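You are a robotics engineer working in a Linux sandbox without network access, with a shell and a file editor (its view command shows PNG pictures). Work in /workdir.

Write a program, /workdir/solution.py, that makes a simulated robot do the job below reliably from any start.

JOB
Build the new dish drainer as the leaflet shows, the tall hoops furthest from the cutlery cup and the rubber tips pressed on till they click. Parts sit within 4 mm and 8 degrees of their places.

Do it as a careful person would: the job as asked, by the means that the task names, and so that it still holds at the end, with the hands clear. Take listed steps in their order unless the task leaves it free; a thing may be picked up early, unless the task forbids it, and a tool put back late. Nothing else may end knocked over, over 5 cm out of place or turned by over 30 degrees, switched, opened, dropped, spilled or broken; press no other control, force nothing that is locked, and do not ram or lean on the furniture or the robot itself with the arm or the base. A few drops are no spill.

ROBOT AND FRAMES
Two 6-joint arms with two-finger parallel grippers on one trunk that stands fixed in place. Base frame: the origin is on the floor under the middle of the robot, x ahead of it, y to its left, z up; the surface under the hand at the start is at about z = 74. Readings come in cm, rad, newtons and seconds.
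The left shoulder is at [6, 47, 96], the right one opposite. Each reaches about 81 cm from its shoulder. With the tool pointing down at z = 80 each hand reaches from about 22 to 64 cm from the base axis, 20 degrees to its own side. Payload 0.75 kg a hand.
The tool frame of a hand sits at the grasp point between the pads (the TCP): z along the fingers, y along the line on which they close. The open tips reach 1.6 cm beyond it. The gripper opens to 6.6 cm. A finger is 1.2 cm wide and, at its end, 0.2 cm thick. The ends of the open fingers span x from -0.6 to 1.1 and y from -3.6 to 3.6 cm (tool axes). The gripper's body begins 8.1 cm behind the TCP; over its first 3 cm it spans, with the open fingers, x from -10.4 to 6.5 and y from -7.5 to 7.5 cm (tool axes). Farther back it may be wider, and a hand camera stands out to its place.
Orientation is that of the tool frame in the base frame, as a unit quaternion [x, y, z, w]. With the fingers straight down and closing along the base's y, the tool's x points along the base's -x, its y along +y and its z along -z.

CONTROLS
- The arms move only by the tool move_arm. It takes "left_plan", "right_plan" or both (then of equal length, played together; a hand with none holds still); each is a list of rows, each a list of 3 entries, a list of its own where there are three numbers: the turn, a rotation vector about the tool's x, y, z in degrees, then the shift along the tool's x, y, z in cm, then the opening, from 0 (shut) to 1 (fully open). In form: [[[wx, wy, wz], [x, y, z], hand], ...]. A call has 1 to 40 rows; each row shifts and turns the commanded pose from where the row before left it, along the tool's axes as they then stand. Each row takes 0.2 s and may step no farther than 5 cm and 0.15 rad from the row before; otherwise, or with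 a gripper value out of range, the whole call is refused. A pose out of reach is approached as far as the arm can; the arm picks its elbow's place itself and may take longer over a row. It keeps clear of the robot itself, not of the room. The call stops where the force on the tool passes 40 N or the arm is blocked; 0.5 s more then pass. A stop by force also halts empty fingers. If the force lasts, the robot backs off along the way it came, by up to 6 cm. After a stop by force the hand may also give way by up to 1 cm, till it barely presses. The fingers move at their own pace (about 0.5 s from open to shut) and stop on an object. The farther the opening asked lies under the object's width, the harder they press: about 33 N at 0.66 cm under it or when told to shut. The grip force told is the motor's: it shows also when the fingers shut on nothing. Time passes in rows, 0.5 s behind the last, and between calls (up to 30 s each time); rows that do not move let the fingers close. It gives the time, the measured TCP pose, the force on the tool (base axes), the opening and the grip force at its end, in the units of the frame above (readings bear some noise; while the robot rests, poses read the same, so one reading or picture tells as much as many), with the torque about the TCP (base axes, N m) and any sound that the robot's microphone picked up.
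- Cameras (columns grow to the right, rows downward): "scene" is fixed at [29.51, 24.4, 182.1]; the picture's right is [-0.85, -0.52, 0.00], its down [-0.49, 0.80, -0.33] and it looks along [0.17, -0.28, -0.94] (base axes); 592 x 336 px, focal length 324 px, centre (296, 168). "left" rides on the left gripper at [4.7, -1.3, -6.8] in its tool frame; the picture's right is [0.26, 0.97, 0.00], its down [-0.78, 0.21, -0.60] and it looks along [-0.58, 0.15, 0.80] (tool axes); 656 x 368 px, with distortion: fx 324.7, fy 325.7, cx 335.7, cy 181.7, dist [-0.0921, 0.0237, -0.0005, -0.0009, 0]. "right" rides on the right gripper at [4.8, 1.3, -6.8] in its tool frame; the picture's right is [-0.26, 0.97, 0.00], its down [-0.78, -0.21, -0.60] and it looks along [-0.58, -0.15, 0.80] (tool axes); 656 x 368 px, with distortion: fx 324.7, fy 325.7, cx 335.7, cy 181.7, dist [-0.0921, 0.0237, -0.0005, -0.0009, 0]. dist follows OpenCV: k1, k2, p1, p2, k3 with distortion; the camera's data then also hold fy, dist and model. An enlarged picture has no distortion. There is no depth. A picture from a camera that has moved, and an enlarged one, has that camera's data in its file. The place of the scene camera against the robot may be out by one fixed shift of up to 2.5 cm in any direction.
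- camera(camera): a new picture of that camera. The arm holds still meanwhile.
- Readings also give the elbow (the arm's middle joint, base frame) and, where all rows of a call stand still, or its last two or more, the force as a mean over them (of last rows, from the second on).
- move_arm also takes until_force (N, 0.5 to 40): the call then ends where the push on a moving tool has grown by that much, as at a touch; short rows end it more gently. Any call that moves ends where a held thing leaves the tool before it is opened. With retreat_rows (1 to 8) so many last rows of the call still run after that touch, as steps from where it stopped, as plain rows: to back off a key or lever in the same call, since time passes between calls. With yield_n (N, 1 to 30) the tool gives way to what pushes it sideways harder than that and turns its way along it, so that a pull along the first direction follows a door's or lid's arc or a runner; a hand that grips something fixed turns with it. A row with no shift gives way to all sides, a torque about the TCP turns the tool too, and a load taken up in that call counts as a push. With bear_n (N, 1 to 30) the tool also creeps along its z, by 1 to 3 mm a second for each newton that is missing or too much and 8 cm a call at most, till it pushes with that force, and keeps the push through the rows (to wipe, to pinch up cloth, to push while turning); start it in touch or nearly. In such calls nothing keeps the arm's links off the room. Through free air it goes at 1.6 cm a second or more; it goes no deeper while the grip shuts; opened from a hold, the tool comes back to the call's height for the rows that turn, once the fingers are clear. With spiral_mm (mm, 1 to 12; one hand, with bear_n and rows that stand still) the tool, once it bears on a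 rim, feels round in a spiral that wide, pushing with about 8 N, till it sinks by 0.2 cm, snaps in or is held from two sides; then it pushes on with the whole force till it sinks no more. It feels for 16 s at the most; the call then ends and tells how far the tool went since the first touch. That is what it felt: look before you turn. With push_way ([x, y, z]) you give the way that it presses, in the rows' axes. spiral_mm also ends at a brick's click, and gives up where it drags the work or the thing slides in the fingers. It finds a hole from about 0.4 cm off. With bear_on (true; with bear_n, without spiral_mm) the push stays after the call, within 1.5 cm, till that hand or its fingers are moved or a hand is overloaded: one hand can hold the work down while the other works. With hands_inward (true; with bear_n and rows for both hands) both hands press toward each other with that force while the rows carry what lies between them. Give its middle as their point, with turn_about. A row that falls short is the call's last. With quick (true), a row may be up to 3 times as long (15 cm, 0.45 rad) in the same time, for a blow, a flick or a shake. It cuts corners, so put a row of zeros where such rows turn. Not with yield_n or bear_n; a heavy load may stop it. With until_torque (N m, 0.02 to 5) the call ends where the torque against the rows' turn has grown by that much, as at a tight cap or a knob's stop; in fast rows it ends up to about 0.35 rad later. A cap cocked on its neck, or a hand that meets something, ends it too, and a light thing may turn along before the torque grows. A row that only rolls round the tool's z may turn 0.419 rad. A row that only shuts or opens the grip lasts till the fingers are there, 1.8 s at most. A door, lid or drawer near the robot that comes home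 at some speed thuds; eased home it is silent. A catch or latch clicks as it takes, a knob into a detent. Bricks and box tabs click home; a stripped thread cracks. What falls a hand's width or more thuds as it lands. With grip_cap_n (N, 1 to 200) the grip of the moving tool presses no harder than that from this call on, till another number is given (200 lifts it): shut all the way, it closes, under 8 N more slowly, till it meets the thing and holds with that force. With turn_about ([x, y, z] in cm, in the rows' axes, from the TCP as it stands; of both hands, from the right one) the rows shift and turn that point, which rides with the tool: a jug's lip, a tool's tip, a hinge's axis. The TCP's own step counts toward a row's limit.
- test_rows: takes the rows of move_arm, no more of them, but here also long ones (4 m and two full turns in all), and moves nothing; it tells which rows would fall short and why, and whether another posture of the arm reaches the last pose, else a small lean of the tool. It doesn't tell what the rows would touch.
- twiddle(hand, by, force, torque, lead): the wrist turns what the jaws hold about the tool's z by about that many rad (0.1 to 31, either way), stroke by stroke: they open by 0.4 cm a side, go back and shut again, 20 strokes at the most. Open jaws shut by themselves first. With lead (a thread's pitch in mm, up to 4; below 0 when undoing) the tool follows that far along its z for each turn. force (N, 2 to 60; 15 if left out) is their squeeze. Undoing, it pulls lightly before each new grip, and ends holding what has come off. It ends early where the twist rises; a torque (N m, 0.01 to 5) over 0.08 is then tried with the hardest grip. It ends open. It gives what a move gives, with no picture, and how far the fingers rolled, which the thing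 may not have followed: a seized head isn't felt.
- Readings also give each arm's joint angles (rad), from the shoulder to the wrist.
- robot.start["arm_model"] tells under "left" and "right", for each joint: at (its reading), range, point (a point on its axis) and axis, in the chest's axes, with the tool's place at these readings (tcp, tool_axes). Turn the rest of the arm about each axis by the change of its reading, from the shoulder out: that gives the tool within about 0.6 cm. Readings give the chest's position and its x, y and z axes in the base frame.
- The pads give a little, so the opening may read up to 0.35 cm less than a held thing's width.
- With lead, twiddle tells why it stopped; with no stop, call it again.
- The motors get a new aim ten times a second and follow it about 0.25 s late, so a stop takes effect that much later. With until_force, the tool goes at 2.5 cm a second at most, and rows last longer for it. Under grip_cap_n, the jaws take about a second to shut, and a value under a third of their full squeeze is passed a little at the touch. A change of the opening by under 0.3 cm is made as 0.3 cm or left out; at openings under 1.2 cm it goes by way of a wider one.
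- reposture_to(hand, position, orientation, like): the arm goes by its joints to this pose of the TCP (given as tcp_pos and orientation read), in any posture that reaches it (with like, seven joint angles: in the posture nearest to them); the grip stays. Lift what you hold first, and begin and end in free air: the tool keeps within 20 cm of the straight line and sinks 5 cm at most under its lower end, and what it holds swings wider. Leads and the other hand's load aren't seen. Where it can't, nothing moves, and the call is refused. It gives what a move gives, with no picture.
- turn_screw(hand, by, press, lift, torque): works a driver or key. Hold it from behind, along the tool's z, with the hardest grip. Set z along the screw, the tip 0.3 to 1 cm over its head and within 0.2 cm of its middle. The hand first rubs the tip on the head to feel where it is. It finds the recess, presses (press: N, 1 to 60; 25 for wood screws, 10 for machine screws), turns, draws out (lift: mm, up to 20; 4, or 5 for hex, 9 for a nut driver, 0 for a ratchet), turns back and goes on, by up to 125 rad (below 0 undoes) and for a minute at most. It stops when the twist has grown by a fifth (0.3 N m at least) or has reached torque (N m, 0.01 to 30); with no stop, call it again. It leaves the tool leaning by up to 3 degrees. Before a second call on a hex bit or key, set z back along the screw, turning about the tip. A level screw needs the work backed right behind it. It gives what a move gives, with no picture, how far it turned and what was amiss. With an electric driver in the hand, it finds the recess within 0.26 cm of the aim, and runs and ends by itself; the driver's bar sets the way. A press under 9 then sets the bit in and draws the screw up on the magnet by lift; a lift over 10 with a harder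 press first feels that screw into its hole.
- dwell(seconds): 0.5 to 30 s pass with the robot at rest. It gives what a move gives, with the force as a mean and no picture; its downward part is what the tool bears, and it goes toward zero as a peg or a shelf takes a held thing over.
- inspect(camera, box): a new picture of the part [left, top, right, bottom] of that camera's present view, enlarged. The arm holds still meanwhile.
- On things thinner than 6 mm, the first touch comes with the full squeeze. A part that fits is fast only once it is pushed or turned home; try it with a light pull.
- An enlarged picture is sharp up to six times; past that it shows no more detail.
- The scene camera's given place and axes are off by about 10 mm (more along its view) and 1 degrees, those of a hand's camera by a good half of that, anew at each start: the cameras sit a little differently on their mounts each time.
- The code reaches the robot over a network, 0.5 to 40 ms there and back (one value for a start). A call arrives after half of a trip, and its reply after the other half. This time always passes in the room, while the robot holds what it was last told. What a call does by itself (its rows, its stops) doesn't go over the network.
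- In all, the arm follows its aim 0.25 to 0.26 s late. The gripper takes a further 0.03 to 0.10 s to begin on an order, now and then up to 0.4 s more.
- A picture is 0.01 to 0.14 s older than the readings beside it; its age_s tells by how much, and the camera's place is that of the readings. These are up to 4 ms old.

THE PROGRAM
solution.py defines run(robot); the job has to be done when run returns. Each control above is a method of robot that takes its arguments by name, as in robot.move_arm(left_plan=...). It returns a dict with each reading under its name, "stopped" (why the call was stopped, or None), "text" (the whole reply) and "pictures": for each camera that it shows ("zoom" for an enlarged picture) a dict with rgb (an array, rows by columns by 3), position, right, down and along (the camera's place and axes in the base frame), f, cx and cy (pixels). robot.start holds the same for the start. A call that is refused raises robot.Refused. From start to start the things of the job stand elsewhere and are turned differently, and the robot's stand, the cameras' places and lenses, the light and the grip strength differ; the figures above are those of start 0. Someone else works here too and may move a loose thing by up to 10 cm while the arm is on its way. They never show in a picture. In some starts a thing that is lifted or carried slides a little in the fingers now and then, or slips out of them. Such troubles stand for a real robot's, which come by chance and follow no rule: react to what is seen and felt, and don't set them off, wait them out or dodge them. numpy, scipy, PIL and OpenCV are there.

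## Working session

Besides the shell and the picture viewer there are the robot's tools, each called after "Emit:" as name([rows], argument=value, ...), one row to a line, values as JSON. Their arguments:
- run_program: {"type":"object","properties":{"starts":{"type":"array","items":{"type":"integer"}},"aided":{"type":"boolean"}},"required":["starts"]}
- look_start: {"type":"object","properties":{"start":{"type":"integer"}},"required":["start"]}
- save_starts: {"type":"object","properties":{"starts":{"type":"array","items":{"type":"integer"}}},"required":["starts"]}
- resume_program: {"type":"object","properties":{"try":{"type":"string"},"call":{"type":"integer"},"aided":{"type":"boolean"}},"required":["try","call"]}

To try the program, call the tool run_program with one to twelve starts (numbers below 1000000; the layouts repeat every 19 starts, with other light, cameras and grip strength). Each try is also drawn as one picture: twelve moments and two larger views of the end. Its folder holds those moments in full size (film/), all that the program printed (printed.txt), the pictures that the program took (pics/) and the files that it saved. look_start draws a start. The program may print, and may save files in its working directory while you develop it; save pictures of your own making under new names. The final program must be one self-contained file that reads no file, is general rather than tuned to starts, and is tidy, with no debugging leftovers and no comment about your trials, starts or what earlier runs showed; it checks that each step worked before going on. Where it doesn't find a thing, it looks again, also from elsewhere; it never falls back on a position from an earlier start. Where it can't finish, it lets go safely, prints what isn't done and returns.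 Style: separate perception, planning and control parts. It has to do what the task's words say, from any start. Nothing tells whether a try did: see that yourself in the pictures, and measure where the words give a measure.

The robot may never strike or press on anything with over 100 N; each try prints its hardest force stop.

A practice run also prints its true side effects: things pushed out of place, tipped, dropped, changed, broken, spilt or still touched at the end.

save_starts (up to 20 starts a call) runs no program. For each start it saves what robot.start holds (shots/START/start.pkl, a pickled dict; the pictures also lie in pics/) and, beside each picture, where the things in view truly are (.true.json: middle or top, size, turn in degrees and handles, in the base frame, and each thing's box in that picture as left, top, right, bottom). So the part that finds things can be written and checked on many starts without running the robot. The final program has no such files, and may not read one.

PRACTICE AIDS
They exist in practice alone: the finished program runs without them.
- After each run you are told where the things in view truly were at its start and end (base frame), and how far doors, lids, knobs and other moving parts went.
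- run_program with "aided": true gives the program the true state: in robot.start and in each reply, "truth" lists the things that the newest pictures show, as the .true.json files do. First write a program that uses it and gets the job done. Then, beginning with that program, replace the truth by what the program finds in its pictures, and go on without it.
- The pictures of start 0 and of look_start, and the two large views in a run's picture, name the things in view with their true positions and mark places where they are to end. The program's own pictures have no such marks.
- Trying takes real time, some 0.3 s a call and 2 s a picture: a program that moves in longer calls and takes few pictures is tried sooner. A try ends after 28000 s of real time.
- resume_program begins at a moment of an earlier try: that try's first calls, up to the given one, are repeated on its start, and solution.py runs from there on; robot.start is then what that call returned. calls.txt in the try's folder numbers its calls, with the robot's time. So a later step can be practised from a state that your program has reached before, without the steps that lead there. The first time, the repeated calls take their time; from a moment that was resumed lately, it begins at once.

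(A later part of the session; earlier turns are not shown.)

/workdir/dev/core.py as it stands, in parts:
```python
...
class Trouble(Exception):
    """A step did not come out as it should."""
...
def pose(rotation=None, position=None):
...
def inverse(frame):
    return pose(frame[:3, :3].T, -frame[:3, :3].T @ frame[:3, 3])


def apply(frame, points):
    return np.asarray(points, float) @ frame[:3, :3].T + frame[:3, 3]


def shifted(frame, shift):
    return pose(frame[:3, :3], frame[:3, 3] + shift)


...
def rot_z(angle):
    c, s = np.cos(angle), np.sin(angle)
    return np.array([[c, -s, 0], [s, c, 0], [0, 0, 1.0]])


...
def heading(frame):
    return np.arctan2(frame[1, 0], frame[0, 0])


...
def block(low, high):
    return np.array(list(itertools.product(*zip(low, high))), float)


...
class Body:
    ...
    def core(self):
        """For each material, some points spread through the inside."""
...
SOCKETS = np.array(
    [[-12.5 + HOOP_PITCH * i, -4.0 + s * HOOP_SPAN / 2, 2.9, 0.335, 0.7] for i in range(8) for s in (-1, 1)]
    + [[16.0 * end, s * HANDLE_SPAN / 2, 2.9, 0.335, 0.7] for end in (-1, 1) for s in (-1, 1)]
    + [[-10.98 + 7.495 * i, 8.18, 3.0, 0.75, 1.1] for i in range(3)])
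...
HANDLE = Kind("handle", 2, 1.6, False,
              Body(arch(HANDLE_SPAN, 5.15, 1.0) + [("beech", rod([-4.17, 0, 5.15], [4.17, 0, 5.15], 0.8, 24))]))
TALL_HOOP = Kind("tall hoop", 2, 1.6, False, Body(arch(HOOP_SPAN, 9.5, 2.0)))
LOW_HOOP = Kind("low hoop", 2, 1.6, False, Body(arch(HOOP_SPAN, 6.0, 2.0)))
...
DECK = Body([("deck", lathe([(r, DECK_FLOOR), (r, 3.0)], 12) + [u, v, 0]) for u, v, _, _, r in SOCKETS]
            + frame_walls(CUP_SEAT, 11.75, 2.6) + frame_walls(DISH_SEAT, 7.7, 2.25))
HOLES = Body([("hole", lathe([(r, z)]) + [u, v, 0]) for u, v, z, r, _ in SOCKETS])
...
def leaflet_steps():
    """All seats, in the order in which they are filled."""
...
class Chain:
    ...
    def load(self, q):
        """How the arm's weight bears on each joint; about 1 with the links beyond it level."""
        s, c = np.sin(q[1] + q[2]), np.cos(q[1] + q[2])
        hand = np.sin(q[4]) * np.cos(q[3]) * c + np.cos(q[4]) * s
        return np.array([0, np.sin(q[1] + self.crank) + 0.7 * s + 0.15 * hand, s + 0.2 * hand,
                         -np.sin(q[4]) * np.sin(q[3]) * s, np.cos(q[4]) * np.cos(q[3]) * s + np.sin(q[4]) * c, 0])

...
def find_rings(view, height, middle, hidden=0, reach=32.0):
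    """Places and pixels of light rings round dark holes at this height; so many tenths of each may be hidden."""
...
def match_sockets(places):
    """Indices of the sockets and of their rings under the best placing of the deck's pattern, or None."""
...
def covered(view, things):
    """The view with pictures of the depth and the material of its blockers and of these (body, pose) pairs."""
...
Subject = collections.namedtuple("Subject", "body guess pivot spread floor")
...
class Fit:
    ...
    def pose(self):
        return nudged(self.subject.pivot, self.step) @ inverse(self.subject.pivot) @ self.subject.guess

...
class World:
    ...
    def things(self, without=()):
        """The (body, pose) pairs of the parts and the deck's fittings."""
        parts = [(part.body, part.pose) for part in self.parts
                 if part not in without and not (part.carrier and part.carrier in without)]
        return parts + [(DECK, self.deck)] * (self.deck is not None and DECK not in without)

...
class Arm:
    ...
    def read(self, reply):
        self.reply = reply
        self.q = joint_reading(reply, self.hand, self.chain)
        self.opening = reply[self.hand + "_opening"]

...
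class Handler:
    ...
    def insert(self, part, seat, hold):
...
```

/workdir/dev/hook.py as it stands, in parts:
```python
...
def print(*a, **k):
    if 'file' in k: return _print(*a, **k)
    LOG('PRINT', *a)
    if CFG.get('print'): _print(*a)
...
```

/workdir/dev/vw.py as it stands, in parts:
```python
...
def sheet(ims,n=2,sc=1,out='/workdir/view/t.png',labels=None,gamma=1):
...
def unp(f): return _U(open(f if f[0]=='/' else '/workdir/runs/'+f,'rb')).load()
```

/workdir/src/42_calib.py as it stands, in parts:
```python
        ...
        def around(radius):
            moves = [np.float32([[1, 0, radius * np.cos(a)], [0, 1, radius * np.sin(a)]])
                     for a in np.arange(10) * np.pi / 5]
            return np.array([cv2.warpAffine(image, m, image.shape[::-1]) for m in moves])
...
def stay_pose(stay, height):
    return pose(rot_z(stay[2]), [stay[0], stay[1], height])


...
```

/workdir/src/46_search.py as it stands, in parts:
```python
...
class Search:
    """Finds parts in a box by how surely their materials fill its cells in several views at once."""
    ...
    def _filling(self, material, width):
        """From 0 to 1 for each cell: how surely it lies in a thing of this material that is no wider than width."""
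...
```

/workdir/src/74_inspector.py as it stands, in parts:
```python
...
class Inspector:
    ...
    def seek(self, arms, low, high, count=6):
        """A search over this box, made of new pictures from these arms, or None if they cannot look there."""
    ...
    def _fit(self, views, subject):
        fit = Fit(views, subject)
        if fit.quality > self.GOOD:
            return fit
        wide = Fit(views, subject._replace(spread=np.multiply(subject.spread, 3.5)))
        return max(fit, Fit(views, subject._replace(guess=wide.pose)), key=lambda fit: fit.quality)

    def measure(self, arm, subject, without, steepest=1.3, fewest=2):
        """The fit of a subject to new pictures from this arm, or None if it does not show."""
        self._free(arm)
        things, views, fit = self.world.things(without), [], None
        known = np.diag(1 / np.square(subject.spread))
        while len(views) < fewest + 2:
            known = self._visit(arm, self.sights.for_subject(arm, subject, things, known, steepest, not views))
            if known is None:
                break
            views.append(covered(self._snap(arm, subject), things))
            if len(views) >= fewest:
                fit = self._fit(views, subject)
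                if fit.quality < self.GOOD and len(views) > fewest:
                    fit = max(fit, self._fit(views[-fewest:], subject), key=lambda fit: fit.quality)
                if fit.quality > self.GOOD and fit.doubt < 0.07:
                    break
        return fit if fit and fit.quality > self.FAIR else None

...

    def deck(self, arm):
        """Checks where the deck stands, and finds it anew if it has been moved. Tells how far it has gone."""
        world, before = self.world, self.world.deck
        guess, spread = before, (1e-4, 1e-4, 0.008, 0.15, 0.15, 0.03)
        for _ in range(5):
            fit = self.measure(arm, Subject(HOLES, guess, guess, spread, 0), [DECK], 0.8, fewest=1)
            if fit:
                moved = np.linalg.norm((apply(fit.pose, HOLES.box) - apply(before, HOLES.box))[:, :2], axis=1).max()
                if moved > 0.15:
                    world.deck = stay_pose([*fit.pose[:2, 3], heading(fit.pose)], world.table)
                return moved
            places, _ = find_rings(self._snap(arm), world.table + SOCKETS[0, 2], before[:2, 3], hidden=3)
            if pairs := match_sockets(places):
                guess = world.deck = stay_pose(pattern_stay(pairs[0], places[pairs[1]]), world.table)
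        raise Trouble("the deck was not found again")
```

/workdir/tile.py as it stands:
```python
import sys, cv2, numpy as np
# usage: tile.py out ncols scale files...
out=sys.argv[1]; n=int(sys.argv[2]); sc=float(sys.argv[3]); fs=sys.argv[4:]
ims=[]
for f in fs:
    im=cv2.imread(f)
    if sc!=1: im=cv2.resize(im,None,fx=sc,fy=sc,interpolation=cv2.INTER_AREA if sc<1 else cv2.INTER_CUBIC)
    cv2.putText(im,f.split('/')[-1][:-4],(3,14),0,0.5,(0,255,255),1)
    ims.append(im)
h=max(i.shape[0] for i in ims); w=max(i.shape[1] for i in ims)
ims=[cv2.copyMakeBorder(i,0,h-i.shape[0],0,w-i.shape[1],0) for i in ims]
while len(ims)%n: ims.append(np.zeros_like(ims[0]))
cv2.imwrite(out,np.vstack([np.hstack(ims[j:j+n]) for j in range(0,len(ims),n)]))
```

View /workdir/view/t.png

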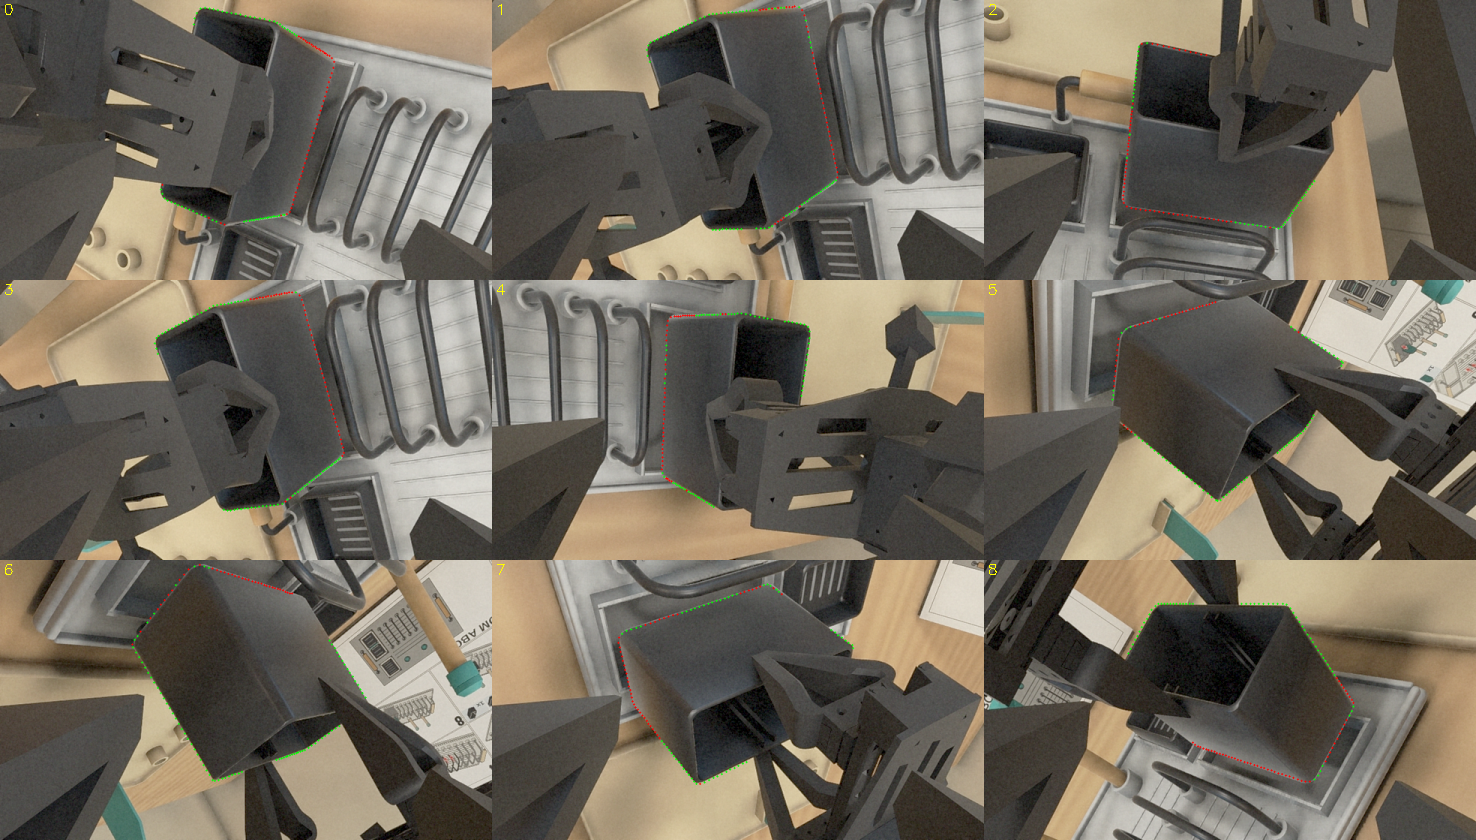

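```bash
cd /workdir && for r in "5 85 125" "5 160 195" "5 550 592" "4 650 692"; do set -- $r; awk -v a=$2 -v b=$3 '$1>=a && $1<=b' runs/024_start$1/log.txt | cut -c1-170 | grep  "measure\|in_hand\|_l\|deck"; echo; done
```

```text
  88  179    = measure right 0.80 ->  fit q0.99 n134 v1 d0.034 step [ 0.   0.  -0.1] [0.05 0.05 0.  ] 002_measure
  88  179   = deck right -> 0.09 
  93  189    = measure right ->  fit q0.93 n215 v2 d0.043 step [-8.   0.4  0.2] [ 0.02 -0.29  0.09] 003_measure
  93  189   = in_hand handle[41.50 12.88 79.06 h-1 l8.1] ->  
  98  194   = _line_up handle[41.37 13.18 77.37 h-1 l0.1] -> 0.05 
  99  196   = _lower handle[41.50 13.06 77.00 h-1 l0.5] -> False 
 105  210    = measure right 0.80 ->  fit q1.00 n130 v1 d0.033 step [0. 0. 0.] [ 0.02  0.01 -0.  ] 004_measure
 105  210   = deck right -> 0.03 
 110  224    = measure right ->  fit q1.01 n212 v2 d0.041 step [-0.8 -0.4 -0.2] [0.01 0.08 0.05] 005_measure
 110  224   = in_hand handle[41.37 13.13 78.95 h-1 l0.9] ->  
 120  233   = _line_up handle[41.39 13.17 77.32 h-1 l0.3] -> 0.06 
 122  235   = _lower handle[41.49 13.25 75.33 h-1 l0.1] -> True 

 164  326    = measure left ->  fit q0.94 n181 v2 d0.067 step [ 1.5 -1.3  0.5] [-0.05  0.07 -0.01] 010_measure
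 164  326   = in_hand handle[40.58 -18.75 78.99 h-1 l1.9] ->  
 174  335   = _line_up handle[40.83 -18.80 77.46 h-1 l0.2] -> 0.05 
 175  336   = _lower handle[41.12 -18.35 77.11 h-1 l1.2] -> False 
 181  348    = measure left 0.80 ->  fit q1.00 n142 v1 d0.031 step [-0. -0. -0.] [ 0.01 -0.   -0.02] 011_measure
 181  348   = deck left -> 0.02 
 186  360    = measure left ->  fit q1.07 n187 v2 d0.045 step [-1.8 -0.3 -0.9] [0.01 0.02 0.04] 012_measure
 186  360   = in_hand handle[40.65 -19.03 78.66 h-1 l2.1] ->  
 191  364   = _line_up handle[40.79 -18.81 77.35 h-1 l0.3] -> 0.05 
 193  366   = _lower handle[40.89 -18.74 75.45 h-1 l0.4] -> True 

 555 1032    = measure left ->  fit q1.08 n158 v4 d0.095 step [ 0.6  0.4 -0.1] [0.16 0.13 0.32] 048_measure
 555 1032   = in_hand post[49.33 0.50 78.56 h-136 l1.0] ->  
 565 1043   = _line_up post[49.32 0.48 77.51 h-136 l0.3] -> 0.08 
 567 1046   = _lower post[49.92 1.15 76.68 h-136 l2.0] -> False 
 573 1061    = measure left 0.80 ->  fit q0.71 n94 v1 d0.052 step [ 0.  -0.  -0.1] [-0.04  0.04  0.  ] 049_measure
 573 1061   = deck left -> 0.08 
 582 1080    = measure left ->  fit q1.36 n159 v4 d0.089 step [0.1 5.3 0. ] [0.06 0.07 0.04] 050_measure
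 582 1080   = in_hand post[48.81 0.14 78.97 h-136 l5.2] ->  
 587 1085   = _line_up post[49.38 0.60 77.47 h-136 l0.2] -> 0.06 
 589 1088   = _lower post[49.51 0.72 75.53 h-136 l0.5] -> True 

 667 1200   = _line_up post[56.17 -4.40 77.36 h-138 l0.2] -> 0.18 
 668 1202   = _lower post[56.55 -3.95 77.13 h-138 l1.3] -> False 
 676 1217    = measure left 0.80 ->  fit q0.72 n160 v2 d0.041 step [0. 0. 0.] [ 0.03 -0.01  0.  ] 055_measure
 676 1217   = deck left -> 0.04 
 683 1239    = measure left ->  fit q1.24 n192 v3 d0.055 step [-0.2  0.3  0.1] [0.32 0.2  0.24] 056_measure
 683 1239   = in_hand post[55.74 -4.33 78.53 h-137 l0.3] ->  
 688 1244   = _line_up post[55.99 -4.37 77.28 h-138 l0.1] -> 0.05 
 690 1246   = _lower post[56.04 -4.08 75.36 h-137 l0.5] -> True 
```

```bash
cd /workdir && cat dev/sim.py dev/dbg2.py; cat > /tmp/b.py <<'E'
import json,glob,numpy as np
for n in range(19):
    T={}
    for f in glob.glob('/workdir/shots/%d/**/*.true.json'%n,recursive=True):
        d=json.load(open(f)); d=d if isinstance(d,list) else d.get('things',d)
        for t in d: T.setdefault(t['name'],t)
    d=T['drainer deck']; a=np.radians(d['yaw']); R=np.array([[np.cos(a),-np.sin(a)],[np.sin(a),np.cos(a)]]); c=np.array(d['centre'][:2])
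    s=c+R@[11.03,6.8]
    print(n,c,d['yaw'],'dish dist %.1f'%np.linalg.norm(s-[6,-47]),[(k[:12],(R.T@(np.array(t['centre'][:2])-c)).round(1).tolist()) for k,t in T.items() if 'tray' in k or 'leaf' in k or 'cup' in k or 'divid' in k])
print(T.keys())
E
python3 /tmp/b.py; python3 tile.py view/t.png 2 1.3 shots/1/pics/*scene.png shots/15/pics/*scene.png
```

```text
"""offline planning check on the true layouts"""
import sys,pickle,json,glob,time; sys.path.insert(0,'/workdir/dev')
from core import *
np.set_printoptions(precision=2,suppress=True,linewidth=200)
class Fake:
    def __init__(s,n): s.start=pickle.load(open(f'/workdir/shots/{n}/start.pkl','rb'))
def layout(n):
    t={}
    for f in glob.glob(f'/workdir/shots/{n}/pics/*.true.json'):
        d=json.load(open(f)); d=d if isinstance(d,list) else d['things']
        for o in d: t[(o['name'],tuple(o['centre']))]=o
    t=list(t.values()); job=Job(Fake(n)); w=job.world; w.surveyed=True
    P=lambda o,z,dy=0: pose(rot_z(np.radians(o['yaw']+dy)),[*o['centre'][:2],z])
    w.deck=w.leaflet=P([o for o in t if 'deck' in o['name']][0],74)
    hs=[o for o in t if 'handle' in o['name']]
    for h in hs:
        F=P(h,74.4,90)
        for k,kind in enumerate([HANDLE,LOW_HOOP,TALL_HOOP,LOW_HOOP,TALL_HOOP]): w.parts.append(Part(w,kind,F@pose(None,[0,4.3*k,0])))
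    F=P([o for o in t if 'cup' in o['name']][0],74.4,90)
    for kind,x,y,a in [(CUP,0,0,0),(DISH,-3.1,-12,0),(DIVIDER,5.5,-12,90)]+[(POST,12.3,2-5.5*k,0) for k in range(3)]+[(TIP,-11.6,2-5.5*k,0) for k in range(3)]:
        w.parts.append(Part(w,kind,F@pose(rot_z(np.radians(a)),[x,y,0])))
    for a in w.arms.values(): a.q=a.chain.reach(pose(axes(-Z,Y),[30,-40*SIDE[a.hand],108]))
    return job
def desc(h):
    g=h.grasp.frame; T=h.frame@g
    return '%s(%.1f,%.1f p%d l%d c%.1f)'%(h.arm.hand[0],*apply(g,[.15,0,.6])[[0,2]],np.degrees(np.arccos(np.clip(-g[2,2],-1,1))),np.degrees(np.arcsin(abs(g[2,1]))),h.cost)
def play(n,verbose=True):
    job=layout(n); w=job.world; out=[]
    for seat in job.seats:
        t=time.time(); txt=''
        for k in range(6):
            try: part,plan=job.choose(seat)
            except Trouble: txt+=' FAIL'; part=[p for p in w.parts if p.kind is seat.kind and not p.placed][0]; plan=None
            if plan is None or (part.holder and plan.way=='insert'):
                if plan: txt+=' in '+desc(plan.second)
                part.pass_to(None,seat=seat); part.pose=w.seat_pose(seat); seat.part=part; break
            if not part.holder:
                txt+=' [%.1f] pick '%plan.cost+desc(plan.first); h=plan.first; part.pose=h.frame
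            elif plan.way=='rest':
                txt+=' rest'; part.pass_to(None); part.pose=plan.second.frame; continue
            else: h=plan.second; txt+=' pass'; part.pose=h.frame
            part.pass_to(None); h.arm.q=h.arm.chain.exact(h.frame@h.grasp.frame,h.arm.chain.reach(h.frame@h.grasp.frame)); part.pass_to(h.arm,h.grasp)
        out.append(txt)
        if verbose or 'FAIL' in txt: print(n,seat.kind.name,txt,'%.1fs'%(time.time()-t),flush=True)
    return out
if __name__=='__main__':
    for n in map(int,sys.argv[1:]): play(n)
from sim import *
import re
for n in map(int,sys.argv[1:]):
    o=play(n,False)
    print(n,' '.join(''.join(c[0] for c in re.findall('pass|rest|FAIL',t))+(re.findall(r'\[([\d.]+)\]',t) or ['-'])[0] for t in o),'| dish',o[16][o[16].find(' in '):],flush=True)
0 [48.1 -9.8] -87.0 dish dist 56.1 [('black cutler', [25.8, -4.7]), ('teal cutlery', [38.1, 0.2])]
1 [56.7  0.9] -87.0 dish dist 69.0 [('black cutler', [27.0, -5.8]), ('teal cutlery', [39.4, -1.1])]
2 [43.   6.1] -86.0 dish dist 61.6 [('black cutler', [26.4, -7.0]), ('teal cutlery', [38.7, -2.4])]
3 [43.8 -4.6] -95.0 dish dist 53.4 [('black cutler', [26.4, -1.7]), ('teal cutlery', [37.9, 4.8])]
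4 [47.7  0.1] -93.0 dish dist 59.8 [('black cutler', [26.0, -1.5]), ('teal cutlery', [37.7, 4.6])]
5 [40.9 -3. ] -91.0 dish dist 52.9 [('black cutler', [27.3, -0.6]), ('teal cutlery', [39.5, 4.5])]
6 [53.8  0.2] -87.0 dish dist 66.2 [('black cutler', [25.8, -5.4]), ('teal cutlery', [38.0, -0.5])]
7 [52.5  5.2] -91.0 dish dist 67.1 [('black cutler', [25.8, -1.7]), ('teal cutlery', [37.8, 3.7])]
8 [48.2 -3.5] -91.0 dish dist 58.6 [('black cutler', [26.9, -2.0])]
9 [ 53.5 -14.5] -87.0 dish dist 59.1 [('black cutler', [26.1, -5.1]), ('teal cutlery', [38.3, -0.2])]
10 [41.9 -4.9] -92.0 dish dist 52.4 [('black cutler', [26.0, -1.2]), ('teal cutlery', [37.8, 4.7])]
11 [52.3  0.6] -87.0 dish dist 65.2 [('black cutler', [25.9, -5.3]), ('teal cutlery', [38.1, -0.4])]
12 [47. -4.] -91.0 dish dist 57.3 [('black cutler', [26.7, 0.2]), ('teal cutlery', [39.0, 4.9])]
13 [48.4  1.8] -89.0 dish dist 62.3 [('black cutler', [26.7, -4.3]), ('teal cutlery', [39.1, 0.2])]
14 [53.6 -3.8] -83.0 dish dist 64.8 [('black cutler', [26.3, -7.1]), ('teal cutlery', [38.9, -3.1])]
15 [56.6  1.1] -91.0 dish dist 68.1 [('black cutler', [27.0, 0.5]), ('teal cutlery', [39.4, 4.9])]
16 [52.2 -9.1] -96.0 dish dist 58.1 [('black cutler', [27.3, 2.4]), ('teal cutlery', [38.8, 8.8])]
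17 [41.4 -8.7] -93.0 dish dist 49.6 [('black cutler', [26.8, -0.6])]
18 [42.6  0.8] -84.0 dish dist 58.2 [('black cutler', [26.2, -5.6]), ('teal cutlery', [38.7, -1.3])]
dict_keys(['drainer deck', 'tall plate hoop', 'low saucer hoop', 'beech drainer handle', 'beech glass post', 'black cutlery cup', 'teal cutlery divider'])
```

View /workdir/view/t.png

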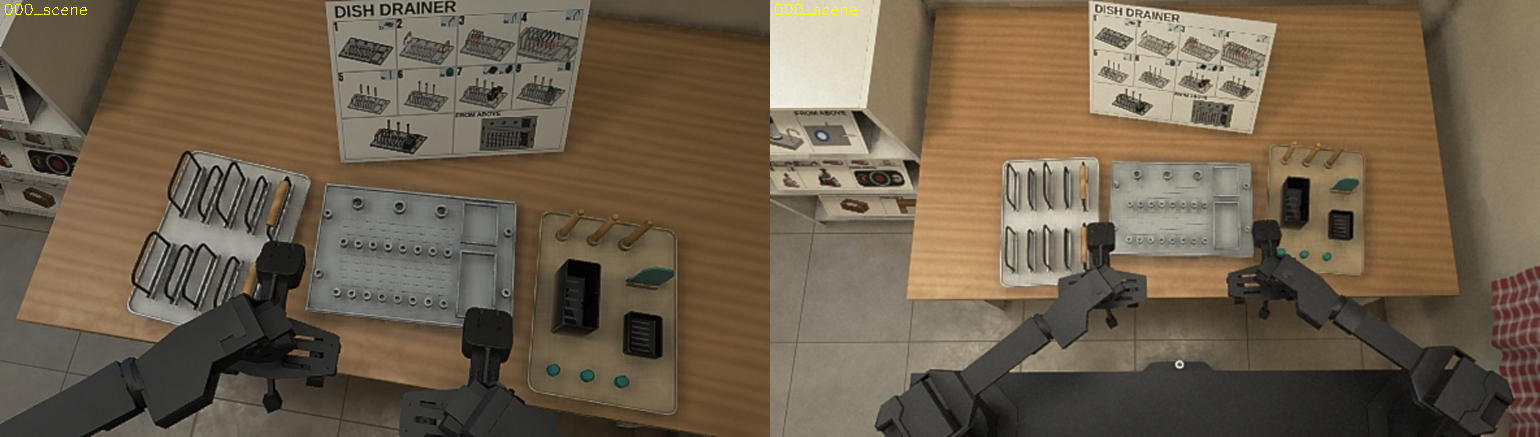

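```bash
cd /workdir && cat src/42_calib.py | sed -n 1,125p; cat src/46_search.py
```

```text
# ======================================================================================
# Perception: the deck's sockets, and the calibration of the arms on them
# ======================================================================================
def find_rings(view, height, middle, hidden=0, reach=32.0):
    """Places and pixels of light rings round dark holes at this height; so many tenths of each may be hidden."""
    step = 0.1
    xs, ys = np.meshgrid(np.arange(-reach, reach, step) + middle[0], np.arange(-reach, reach, step) + middle[1])
    pixels = view.project(np.stack([xs, ys, np.full_like(xs, height)], axis=-1)).astype(np.float32)
    image = cv2.GaussianBlur(np.log(cv2.remap(view.gray, pixels, None, cv2.INTER_LINEAR) + 10), (0, 0), 0.7)
    response = np.zeros_like(image)
    for hole, wall in np.unique(SOCKETS[:, 3:], axis=0) / step:
        def around(radius):
            moves = [np.float32([[1, 0, radius * np.cos(a)], [0, 1, radius * np.sin(a)]])
                     for a in np.arange(10) * np.pi / 5]
            return np.array([cv2.warpAffine(image, m, image.shape[::-1]) for m in moves])
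        rim = around((hole + wall) / 2)
        rise = np.sort(rim - around(hole / 2), axis=0)[hidden:]
        evenness = (rise[0] + rise.mean(axis=0)) / 2 - np.sort(rim, axis=0)[hidden:].std(axis=0)
        response = np.maximum(response, np.where(rise[0] > 0.03, evenness, 0))
    peaks = (response == cv2.dilate(response, np.ones((13, 13), np.uint8))) & (response > 0.12)
    peaks &= view.inside(pixels, 3)
    best = np.argsort(-response[peaks])[:60]
    return np.c_[xs[peaks], ys[peaks]][best], pixels[peaks][best].astype(float)


def fit_pattern(model, places, everything):
    """Where all points of the pattern lie if those in model lie at places, allowing for a slight perspective."""
    ones, zeros = np.c_[model, np.ones(len(model))], np.zeros((len(model), 3))
    middle = places.mean(axis=0)
    x, y = (places - middle).T
    rows = np.vstack([np.c_[ones, zeros, -model * x[:, None]], np.c_[zeros, ones, -model * y[:, None]],
                      np.c_[np.zeros((2, 6)), np.eye(2) * 20]])
    warp = np.r_[np.linalg.lstsq(rows, np.r_[x, y, 0, 0], rcond=None)[0], 1].reshape(3, 3)
    mapped = np.c_[everything, np.ones(len(everything))] @ warp.T
    return mapped[:, :2] / mapped[:, 2:] + middle


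def match_sockets(places):
    """Indices of the sockets and of their rings under the best placing of the deck's pattern, or None."""
    model = SOCKETS[:, :2]
    if len(places) < 8:
        return None
    tree, found, tried = cKDTree(places), [], set()
    steps = places[None] - places[:, None]
    for a, b in zip(*np.nonzero(abs(np.linalg.norm(steps, axis=2) / HOOP_PITCH - 1) < 0.25)):
        along = steps[a, b] / HOOP_PITCH
        miss, c = tree.query(places[a] + np.array([-along[1], along[0]]) * HOOP_SPAN)
        if miss > 2.2:
            continue
        for first in range(0, 14, 2):
            guess = (model - model[first]) @ np.array([along, steps[a, c] / HOOP_SPAN]) + places[a]
            for tolerance in (0.7, 0.8, 0.6, 0.35):
                miss, ring = tree.query(guess)
                socket = np.nonzero(miss < tolerance)[0]
                ring = ring[socket]
                key = (tolerance, tuple(socket), tuple(ring))
                if len(set(ring)) < max(5, len(ring)) or np.ptp(model[socket, 1]) < 5 or key in tried:
                    break
                tried.add(key)
                guess = fit_pattern(model[socket], places[ring], model)
            else:
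                found.append((len(socket) + np.sum(socket >= 16), socket, ring))
    if not found:
        return None
    score, socket, ring = max(found, key=lambda entry: entry[0])
    pairs = set(zip(socket, ring))
    rival = max([entry[0] for entry in found if len(pairs & set(zip(*entry[1:]))) < 3], default=0)
    return (socket, ring) if len(socket) >= 9 and score >= rival + 2 else None


def pattern_stay(sockets, places):
    """The x, y and turn of the deck if these sockets lie at these places."""
    flat = cv2.estimateAffinePartial2D(SOCKETS[sockets, :2], places, method=cv2.LMEDS)[0]
    return np.array([flat[0, 2], flat[1, 2], np.arctan2(flat[1, 0], flat[0, 0])])


def stay_pose(stay, height):
    return pose(rot_z(stay[2]), [stay[0], stay[1], height])


def camera_from_points(view, guess, points, pixels):
    def misses(step):
        return np.r_[(view.project(points, nudged(guess, step)) - pixels).ravel(), step * 0.01]
    return nudged(guess, least_squares(misses, np.zeros(6), method="lm").x)


def socket_centres(view, camera, which):
    """Sub-pixel centres of those of these sockets that show a clean hole; camera is in the deck's frame."""
    angles = np.arange(20) * np.pi / 10
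    ways = np.c_[np.cos(angles), np.sin(angles), np.zeros(20)]
    basis = np.c_[ways[:, :2], np.ones(20)]
    offsets = np.linspace(-0.2, 0.2, 21)
    image = cv2.GaussianBlur(view.gray, (0, 0), 0.6)
    kept, centres = [], []
    for index in which:
        centre, radius = SOCKETS[index, :3].copy(), SOCKETS[index, 3]
        for _ in range(3):
            pixels = view.project(centre + (radius + offsets)[None, :, None] * ways[:, None], camera)
            slope = ndimage.gaussian_filter1d(sample(image, pixels), 1.0, axis=1, order=1, mode="nearest")
            weight = np.maximum(slope - 0.5 * slope.max(axis=1, keepdims=True), 0) + 1e-9
            edge = weight @ offsets / weight.sum(axis=1)
            fit = np.linalg.lstsq(basis, edge, rcond=None)[0]
            centre[:2] += fit[:2]
        clean = np.std(edge - basis @ fit) < 0.035 and abs(fit[2]) < 0.07 and slope.max(axis=1).min() > 0.4
        if clean and view.inside(pixels).all():
            kept.append(index)
            centres.append(view.project(centre, camera))
    return np.array(kept, int), np.array(centres).reshape(-1, 2)


class Sighting:
    """A camera's pose against the deck, and how sure each of its directions is."""

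    def __init__(self, view, guess, points, pixels):
        self.hand, self.q, self.stay = view.hand, view.q, 0
        camera = camera_from_points(view, guess, points, pixels)
        at = view.project(points, camera)
        noise = 0.15 + 0.08 * view.focal[0] / 325
        slope = np.array([(view.project(points, nudged(camera, step)) - at).ravel() / 1e-5 / noise
                          for step in np.eye(6) * 1e-5]).T
        spread = np.linalg.inv(slope.T @ slope + np.eye(6) * 0.01) + np.diag([0.0004 ** 2] * 3 + [0.01 ** 2] * 3)
        sizes, ways = np.linalg.eigh(spread)
        self.back, self.weight = inverse(camera), (ways / np.sqrt(sizes)).T

    def miss(self, camera):
# ======================================================================================
# Perception: finding parts
# ======================================================================================
def spread_out(places, scores, count, cell=2.0, most=20):
    """Indices of the best scores, with no more than most of them from one cell of space."""
    order = np.argsort(-scores)
    cells = np.floor(places[order] / cell) @ [1, 1e3, 1e6]
    grouped = np.argsort(cells, kind="stable")
    ranks = np.arange(len(cells)) - np.searchsorted(cells[grouped], cells[grouped])
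    return order[np.sort(grouped[ranks < most])[:count]]


class Search:
    """Finds parts in a box by how surely their materials fill its cells in several views at once."""

    CELL = 0.35
    CONTRAST = {"black": 1.0, "beech": 0.5, "teal": 0.7}

    def __init__(self, views, low, high, table):
        self.views, self.low, self.table = views, np.asarray(low, float), table
        self.random = np.random.default_rng(0)
        cells = np.stack(np.meshgrid(*map(np.arange, low, high, [self.CELL] * 3), indexing="ij"), axis=-1)
        self.pixels = [view.project(cells).astype(np.float32) for view in views]
        self.scales = [view.focal[0] / np.linalg.norm(cells.mean(axis=(0, 1, 2)) - view.pose[:3, 3]) for view in views]

    def _filling(self, material, width):
        """From 0 to 1 for each cell: how surely it lies in a thing of this material that is no wider than width."""
        sums = 0
        for view, pixels, scale in zip(self.views, self.pixels, self.scales):
            hidden = (view.cover[..., 1] >= 0) & (view.cover[..., 1] != MATERIALS.index("deck"))
            free = 1 - cv2.dilate(hidden.astype(np.uint8), np.ones((5, 5))).astype(np.float32)
            free[[0, -1]] = free[:, [0, -1]] = 0
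            tone = cv2.GaussianBlur(view.tone(material), (0, 0), 0.8)
            rise = cv2.morphologyEx(tone, cv2.MORPH_TOPHAT, np.ones((int(width * scale) | 1,) * 2))
            sums = sums + sample(np.dstack([np.clip(rise / self.CONTRAST[material] * 1.5 - 0.5, 0, 1) * free, free]), pixels)
        return sums[..., 0] / (sums[..., 1] + 0.7)

    def _scores(self, fillings, body, turns, places):
        total = 0
        for material, points in body.core.items():
            cells = ((points @ turns.swapaxes(1, 2) + (places - self.low)[:, None]) / self.CELL + 1.5).astype(int)
            filling = fillings[material]
            total = total + filling.take(np.ravel_multi_index(cells.T, filling.shape, mode="clip")).sum(axis=0)
        return total / sum(map(len, body.core.values()))

    def _proposals(self, body, upright):
        """Poses at which the body is well filled, the best first."""
        width = 3.0 * np.sort(body.high - body.low)[0] + 1.5 if len(body.pieces) > 1 else 1.8 * np.median(body.high - body.low)
        fillings = {material: np.pad(self._filling(material, width), 1) for material in body.core}
        material, points = max(body.core.items(), key=lambda item: len(item[1]))
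        seeds = (np.argwhere(fillings[material] > 0.4) - 1) * self.CELL + self.low
        if not len(seeds):
            return []
        random, count = self.random, 60000
        turns = Rotation.from_rotvec(np.outer(random.uniform(-np.pi, np.pi, count), Z))
        if not upright:
            rests = Rotation.from_rotvec(np.array([0 * X, X, -X, Y, -Y, 2 * X]) * np.pi / 2)[random.integers(6, size=count)]
            turns = turns * Rotation.from_rotvec(random.normal(size=(count, 3)) * random.uniform(0, 0.8, (count, 1)) ** 2) * rests
        turns = turns.as_matrix()
        places = random.choice(seeds, count) - np.einsum("nij,nj->ni", turns, random.choice(points, count))
        free = np.array([0, 0, 1, 1, 1, 0] if upright else [1] * 6)
        if upright:
            places[:, 2] = self.table + TRAY_FLOOR
        scores = self._scores(fillings, body, turns, places)
        best = spread_out(places + turns @ body.middle, scores, 600)
        turns, places, scores = turns[best], places[best], scores[best]
        for size in np.geomspace(0.6, 0.1, 60):
            steps = random.normal(size=(len(best), 6)) * free * np.repeat([0.2, 1], 3) * size
            new_turns = Rotation.from_rotvec(steps[:, :3]).as_matrix() @ turns
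            new_places = places + steps[:, 3:] + (turns - new_turns) @ body.middle
            new_scores = self._scores(fillings, body, new_turns, new_places)
            better = new_scores > scores
            turns[better], places[better], scores[better] = new_turns[better], new_places[better], new_scores[better]
        middles, chosen = places + turns @ body.middle, []
        for k in np.argsort(-scores):
            near = np.linalg.norm(middles[chosen] - middles[k], axis=1) < 1.5
            if scores[k] > 0.3 and not np.any(near & (turns[chosen, :, 2] @ turns[k, :, 2] > 0.8)):
                chosen.append(k)
        return [pose(turns[k], places[k]) for k in chosen]

    def find(self, kind, most, things, upright):
        """The poses of up to so many parts of this kind, apart from these known (body, pose) pairs."""
        for view in self.views:
            covered(view, things)
        body, fits, found = kind.body, [], []
        for guess in self._proposals(body, upright)[:2 * most + (6 if upright else 20)]:
            if upright:
                subject = Subject(body, guess, guess, (0.03, 0.03, 0.08, 0.4, 0.4, 0.1), guess[2, 3] + holder_height(kind))
            else:
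                subject = Subject(body, guess, guess @ pose(None, body.middle), (min(1 / body.size, 0.3),) * 3 + (0.4,) * 3, 0)
            fits.append(Fit(self.views, subject))
        for fit in sorted(fits, key=lambda fit: -fit.quality - 0.05 * body.hollow * fit.pose[2, 2]):
            core = apply(fit.pose, np.vstack(list(body.core.values())))
            free = all(other.clearance(frame, core, 1.0) > 0 for other, frame in things + [(body, f) for f in found])
            if fit.quality > 0.4 and fit.doubt < 0.4 and free:
                found.append(fit.pose)
        return found[:most]
```

```bash
cd /workdir && cat > /tmp/a.py <<'E'
import sys; sys.path.insert(0,'/workdir/dev')
from vw import *
views,wh,sub,deck=unp('025_start5/cup.pkl')
ims=[]
for v in wh:
    out=[]
    for hid in (3,4,5):
        places,px=find_rings(v,deck[2,3]+2.9,deck[:2,3],hidden=hid)
        tr=apply(deck,SOCKETS[:,:3])[:,:2]
        good=(cKDTree(tr).query(places)[0]<.4).sum() if len(places) else 0
        out.append((len(places),good,bool(match_sockets(places))))
    print(out)
    im=v.rgb.copy()
    for p in px: cv2.circle(im,tuple(int(a) for a in p),3,(255,0,0))
    ims.append(im)
sheet(ims[:6],3,.75)
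E
python3 /tmp/a.py
```

```text
[(60, np.int64(5), False), (60, np.int64(5), False), (60, np.int64(3), False)]
[(60, np.int64(5), False), (60, np.int64(3), False), (60, np.int64(5), False)]
[(60, np.int64(9), False), (60, np.int64(8), False), (60, np.int64(7), False)]
[(60, np.int64(6), False), (60, np.int64(5), False), (60, np.int64(5), False)]
[(60, np.int64(4), False), (60, np.int64(3), False), (60, np.int64(4), False)]
[(36, np.int64(0), False), (57, np.int64(0), False), (60, np.int64(0), False)]
[(60, np.int64(0), False), (60, np.int64(0), False), (60, np.int64(0), False)]
[(60, np.int64(0), False), (60, np.int64(0), False), (60, np.int64(0), False)]
[(60, np.int64(11), False), (60, np.int64(11), False), (60, np.int64(12), False)]
[(60, np.int64(3), False), (60, np.int64(3), True), (60, np.int64(3), False)]
```

View /workdir/view/t.png

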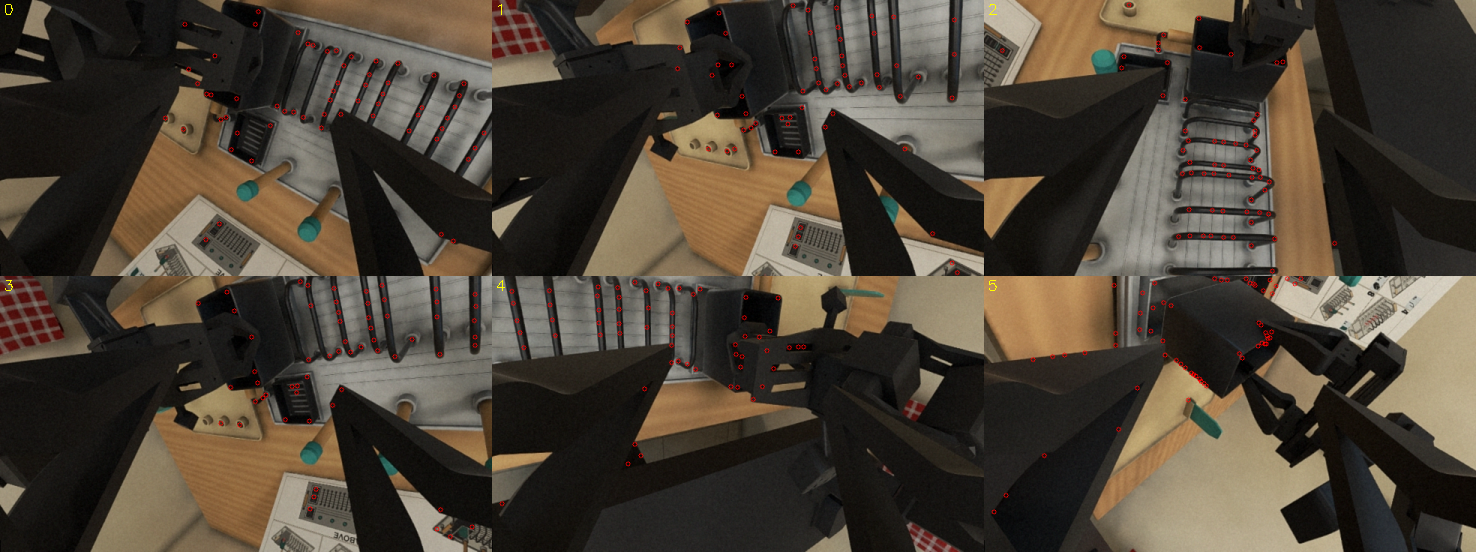

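```bash
cd /workdir && cat dev/ed.py dev/core.py | head -30; grep -h "= measure.* 0.80 " runs/024*/log.txt | grep -o "q[0-9.]* n[0-9]* v[0-9]" | tr '\n' ' '; cd dev; timeout 500 python3 dbg2.py 11 14 13 6
```

```text
def sub(f,a,b):
    f='/workdir/'+(f if '/' in f else 'src/'+f)
    s=open(f).read(); assert s.count(a)==1,(f,a,s.count(a)); open(f,'w').write(s.replace(a,b))
"""Builds the dish drainer with two arms, in the order of its leaflet.

Lengths are in cm and angles in rad; poses are 4 x 4 matrices in the base frame.
"""
import collections
import contextlib
import copy
import functools
import itertools

import cv2
import numpy as np
from scipy import ndimage
from scipy.optimize import least_squares
from scipy.spatial import ConvexHull, cKDTree
from scipy.spatial.transform import Rotation

HANDS = ("left", "right")
OTHER = {"left": "right", "right": "left"}
SIDE = {"left": -1, "right": 1}
X, Y, Z = np.eye(3)
FULL_OPENING = 6.6


class Trouble(Exception):
    """A step did not come out as it should."""

q0.99 n150 v1 q0.97 n139 v1 q0.97 n113 v1 q0.98 n119 v1 q0.98 n124 v1 q0.97 n120 v1 q0.96 n114 v1 q0.95 n105 v1 q0.90 n84 v1 q0.89 n90 v1 q0.83 n90 v1 q0.85 n79 v1 q0.87 n79 v1 q0.72 n160 v2 q0.68 n60 v1 q0.80 n59 v1 q0.71 n62 v1 q0.70 n69 v1 q0.99 n134 v1 q1.00 n130 v1 q0.99 n160 v1 q1.00 n142 v1 q0.98 n109 v1 q1.00 n123 v1 q0.99 n127 v1 q0.97 n104 v1 q0.97 n99 v1 q0.95 n115 v1 q0.96 n101 v1 q0.80 n69 v1 q0.83 n100 v1 q0.71 n94 v1 q0.66 n83 v1 q0.73 n67 v1 q0.66 n68 v1 q0.70 n126 v2 q0.69 n108 v2 q0.65 n176 v3 q0.67 n66 v1 q0.69 n59 v1 q0.65 n52 v1 11 0.0 p2.4 0.0 0.4 0.6 0.6 2.0 0.9 1.6 2.2 1.4 p3.5 0.4 1.5 r3.9 0.7 2.8 - 0.0 | dish  in r(3.3,2.5 p14 l0 c1.6)
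14 0.0 p2.3 0.0 0.6 0.9 0.9 p3.2 2.3 p2.7 p2.7 0.8 p4.1 0.4 0.9 r3.8 0.7 2.9 - 0.0 | dish  in r(3.3,2.5 p14 l0 c1.8)
13 0.0 p2.5 0.0 0.4 0.4 0.4 1.7 0.5 0.7 1.4 0.7 p4.0 0.2 0.9 r3.5 0.7 2.2 - 0.0 | dish  in r(3.3,2.5 p4 l0 c1.1)
6 0.0 p2.4 0.0 0.6 0.6 0.7 2.1 1.0 1.7 2.3 1.6 p4.2 0.4 r4.1 r3.9 0.9 3.1 - 0.0 | dish  in r(3.3,2.4 p29 l0 c1.8)
```

```bash
cd /workdir && cat > /tmp/e.py <<'E'
import sys; sys.path.insert(0,'/workdir/dev')
from ed import sub
sub('42_calib.py','''def find_rings(view, height, middle, hidden=0, reach=32.0):
    """Places and pixels of light rings round dark holes at this height; so many tenths of each may be hidden."""''',
'''def find_rings(view, height, middle, reach=32.0):
    """Places and pixels of light rings round dark holes at this height."""''')
sub('42_calib.py','''        rise = np.sort(rim - around(hole / 2), axis=0)[hidden:]
        evenness = (rise[0] + rise.mean(axis=0)) / 2 - np.sort(rim, axis=0)[hidden:].std(axis=0)
''','''        rise = np.sort(rim - around(hole / 2), axis=0)
        evenness = (rise[0] + rise.mean(axis=0)) / 2 - rim.std(axis=0)
''')
sub('46_search.py','''    def find(self, kind, most, things, upright):''','''    def stand(self, points, around, things):
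        """The level pose near around at which these points are best filled with black, apart from known things."""
        for view in self.views:
            covered(view, things)
        reach, best = round(12 / self.CELL), (-np.inf, around)
        filling = np.pad(self._filling("black", 3.0), [(2 * reach, 2 * reach)] * 2 + [(0, 0)])
        for turn in np.radians(np.arange(-30, 31)):
            frame = around @ pose(rot_z(turn))
            cells = ((apply(frame, points) - self.low) / self.CELL + 0.5).astype(int) + [reach, reach, 0]
            scores = sum(filling[x:x + 2 * reach + 1, y:y + 2 * reach + 1, z] for x, y, z in cells)
            if scores.max() > best[0]:
                cell = np.unravel_index(scores.argmax(), scores.shape)
                best = (scores.max(), shifted(frame, np.r_[np.subtract(cell, reach) * self.CELL, 0]))
        return best[1]

    def find(self, kind, most, things, upright):''')
s=open('/workdir/src/74_inspector.py').read()
s=s[:s.index('    def deck(self, arm):')]+'''    def _sockets(self, arm, fewest):
        """The deck's pose by the holes of its sockets, or None if they are not near their places."""
        deck = self.world.deck
        fit = self.measure(arm, Subject(HOLES, deck, deck, (1e-4, 1e-4, 0.008, 0.15, 0.15, 0.03), 0), [DECK], 0.8, fewest)
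        return stay_pose([*fit.pose[:2, 3], heading(fit.pose)], self.world.table) if fit and fit.quality > 0.5 else None

    def _deck_anew(self, arm):
        """Searches for the deck by its holes and by the wires that stand in them."""
        world = self.world
        wires = [apply(inverse(world.deck) @ part.pose, part.body.core["black"]) for part in world.parts
                 if part.placed and part.kind in (HANDLE, TALL_HOOP, LOW_HOOP)]
        corners = apply(world.deck, block((-22, -17, 0), (22, 17, 13)))
        surveyed, world.surveyed = world.surveyed, False
        try:
            search = self.seek([arm], corners.min(axis=0), corners.max(axis=0), 4)
        finally:
            world.surveyed = surveyed
        loose = [(part.body, part.pose) for part in world.parts if not part.placed]
        return search.stand(np.vstack([SOCKETS[:, :3], *wires]), world.deck, loose) if search else world.deck

    def deck(self, arm):
        """Checks where the deck stands, and finds it anew if it has been moved. Tells how far it has gone."""
        world, before = self.world, self.world.deck
        for attempt in range(5):
            found = self._sockets(arm, 3 if attempt else 1)
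            if found is None:
                world.deck = self._deck_anew(arm)
                continue
            moved = np.linalg.norm(apply(found, HOLES.box) - apply(before, HOLES.box), axis=1).max()
            if moved < 0.15 or attempt:
                world.deck = before if moved < 0.15 else found
                return moved
        raise Trouble("the deck was not found again")
'''
open('/workdir/src/74_inspector.py','w').write(s)
sub('74_inspector.py','''                if fit.quality < self.GOOD and len(views) > fewest:
                    fit = max(fit, self._fit(views[-fewest:], subject), key=lambda fit: fit.quality)
''','''                if fit.quality < self.GOOD and len(views) > fewest:
                    latest = self._fit(views[-fewest:], subject)
                    fit = latest if latest.quality > fit.quality + 0.2 else fit
''')
E
python3 /tmp/e.py; cat build.py; python3 build.py; cat > /tmp/a.py <<'E'
import sys,time; sys.path.insert(0,'/workdir/dev')
from vw import *
views,wh,sub,deck=unp('025_start5/cup.pkl')
seats=leaflet_steps()
wires=[apply(s.relative,s.kind.body.core['black']) for s in seats[:10]]; print([len(w) for w in wires])
rng=np.random.default_rng(0)
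for k in range(5):
    ar=deck@pose(rot_z(rng.uniform(-.3,.3)),[*rng.uniform(-6,6,2),0])
    c=apply(ar,block((-22,-17,0),(22,17,13))); t=time.time()
    S=Search([wh[i] for i in rng.choice([0,1,2,3,4,8,9],3,replace=False)],c.min(0),c.max(0),74.06)
    F=S.stand(np.vstack([SOCKETS[:,:3],*wires]),ar,[]); print((F-deck)[:2,3],np.degrees(heading(inverse(deck)@F)),time.time()-t)
E
python3 /tmp/a.py
```

```text
import glob, sys
parts=[open(f).read().strip('\n') for f in sorted(glob.glob('/workdir/src/*.py'))]
src='\n\n\n'.join(parts)+'\n'
open('/workdir/dev/core.py','w').write(src)
if len(sys.argv)>1:
    src+='\n\n'+'\n'.join(open(f).read() for f in sys.argv[1:])
open('/workdir/solution.py','w').write(src)
[13, 13, 31, 31, 31, 31, 22, 22, 22, 22]
[ 0.13 -0.31] -0.29160401689413995 0.22913575172424316
[ 0.14 -0.31] -1.3341320620623045 0.20789885520935059
[-0.06 -0.36] -1.0945911527574912 0.26118993759155273
[ 0.16 -0.38] -0.5746682397588188 0.18244123458862305
[-0.04 -0.39] -0.13436469369902046 0.18712472915649414
```

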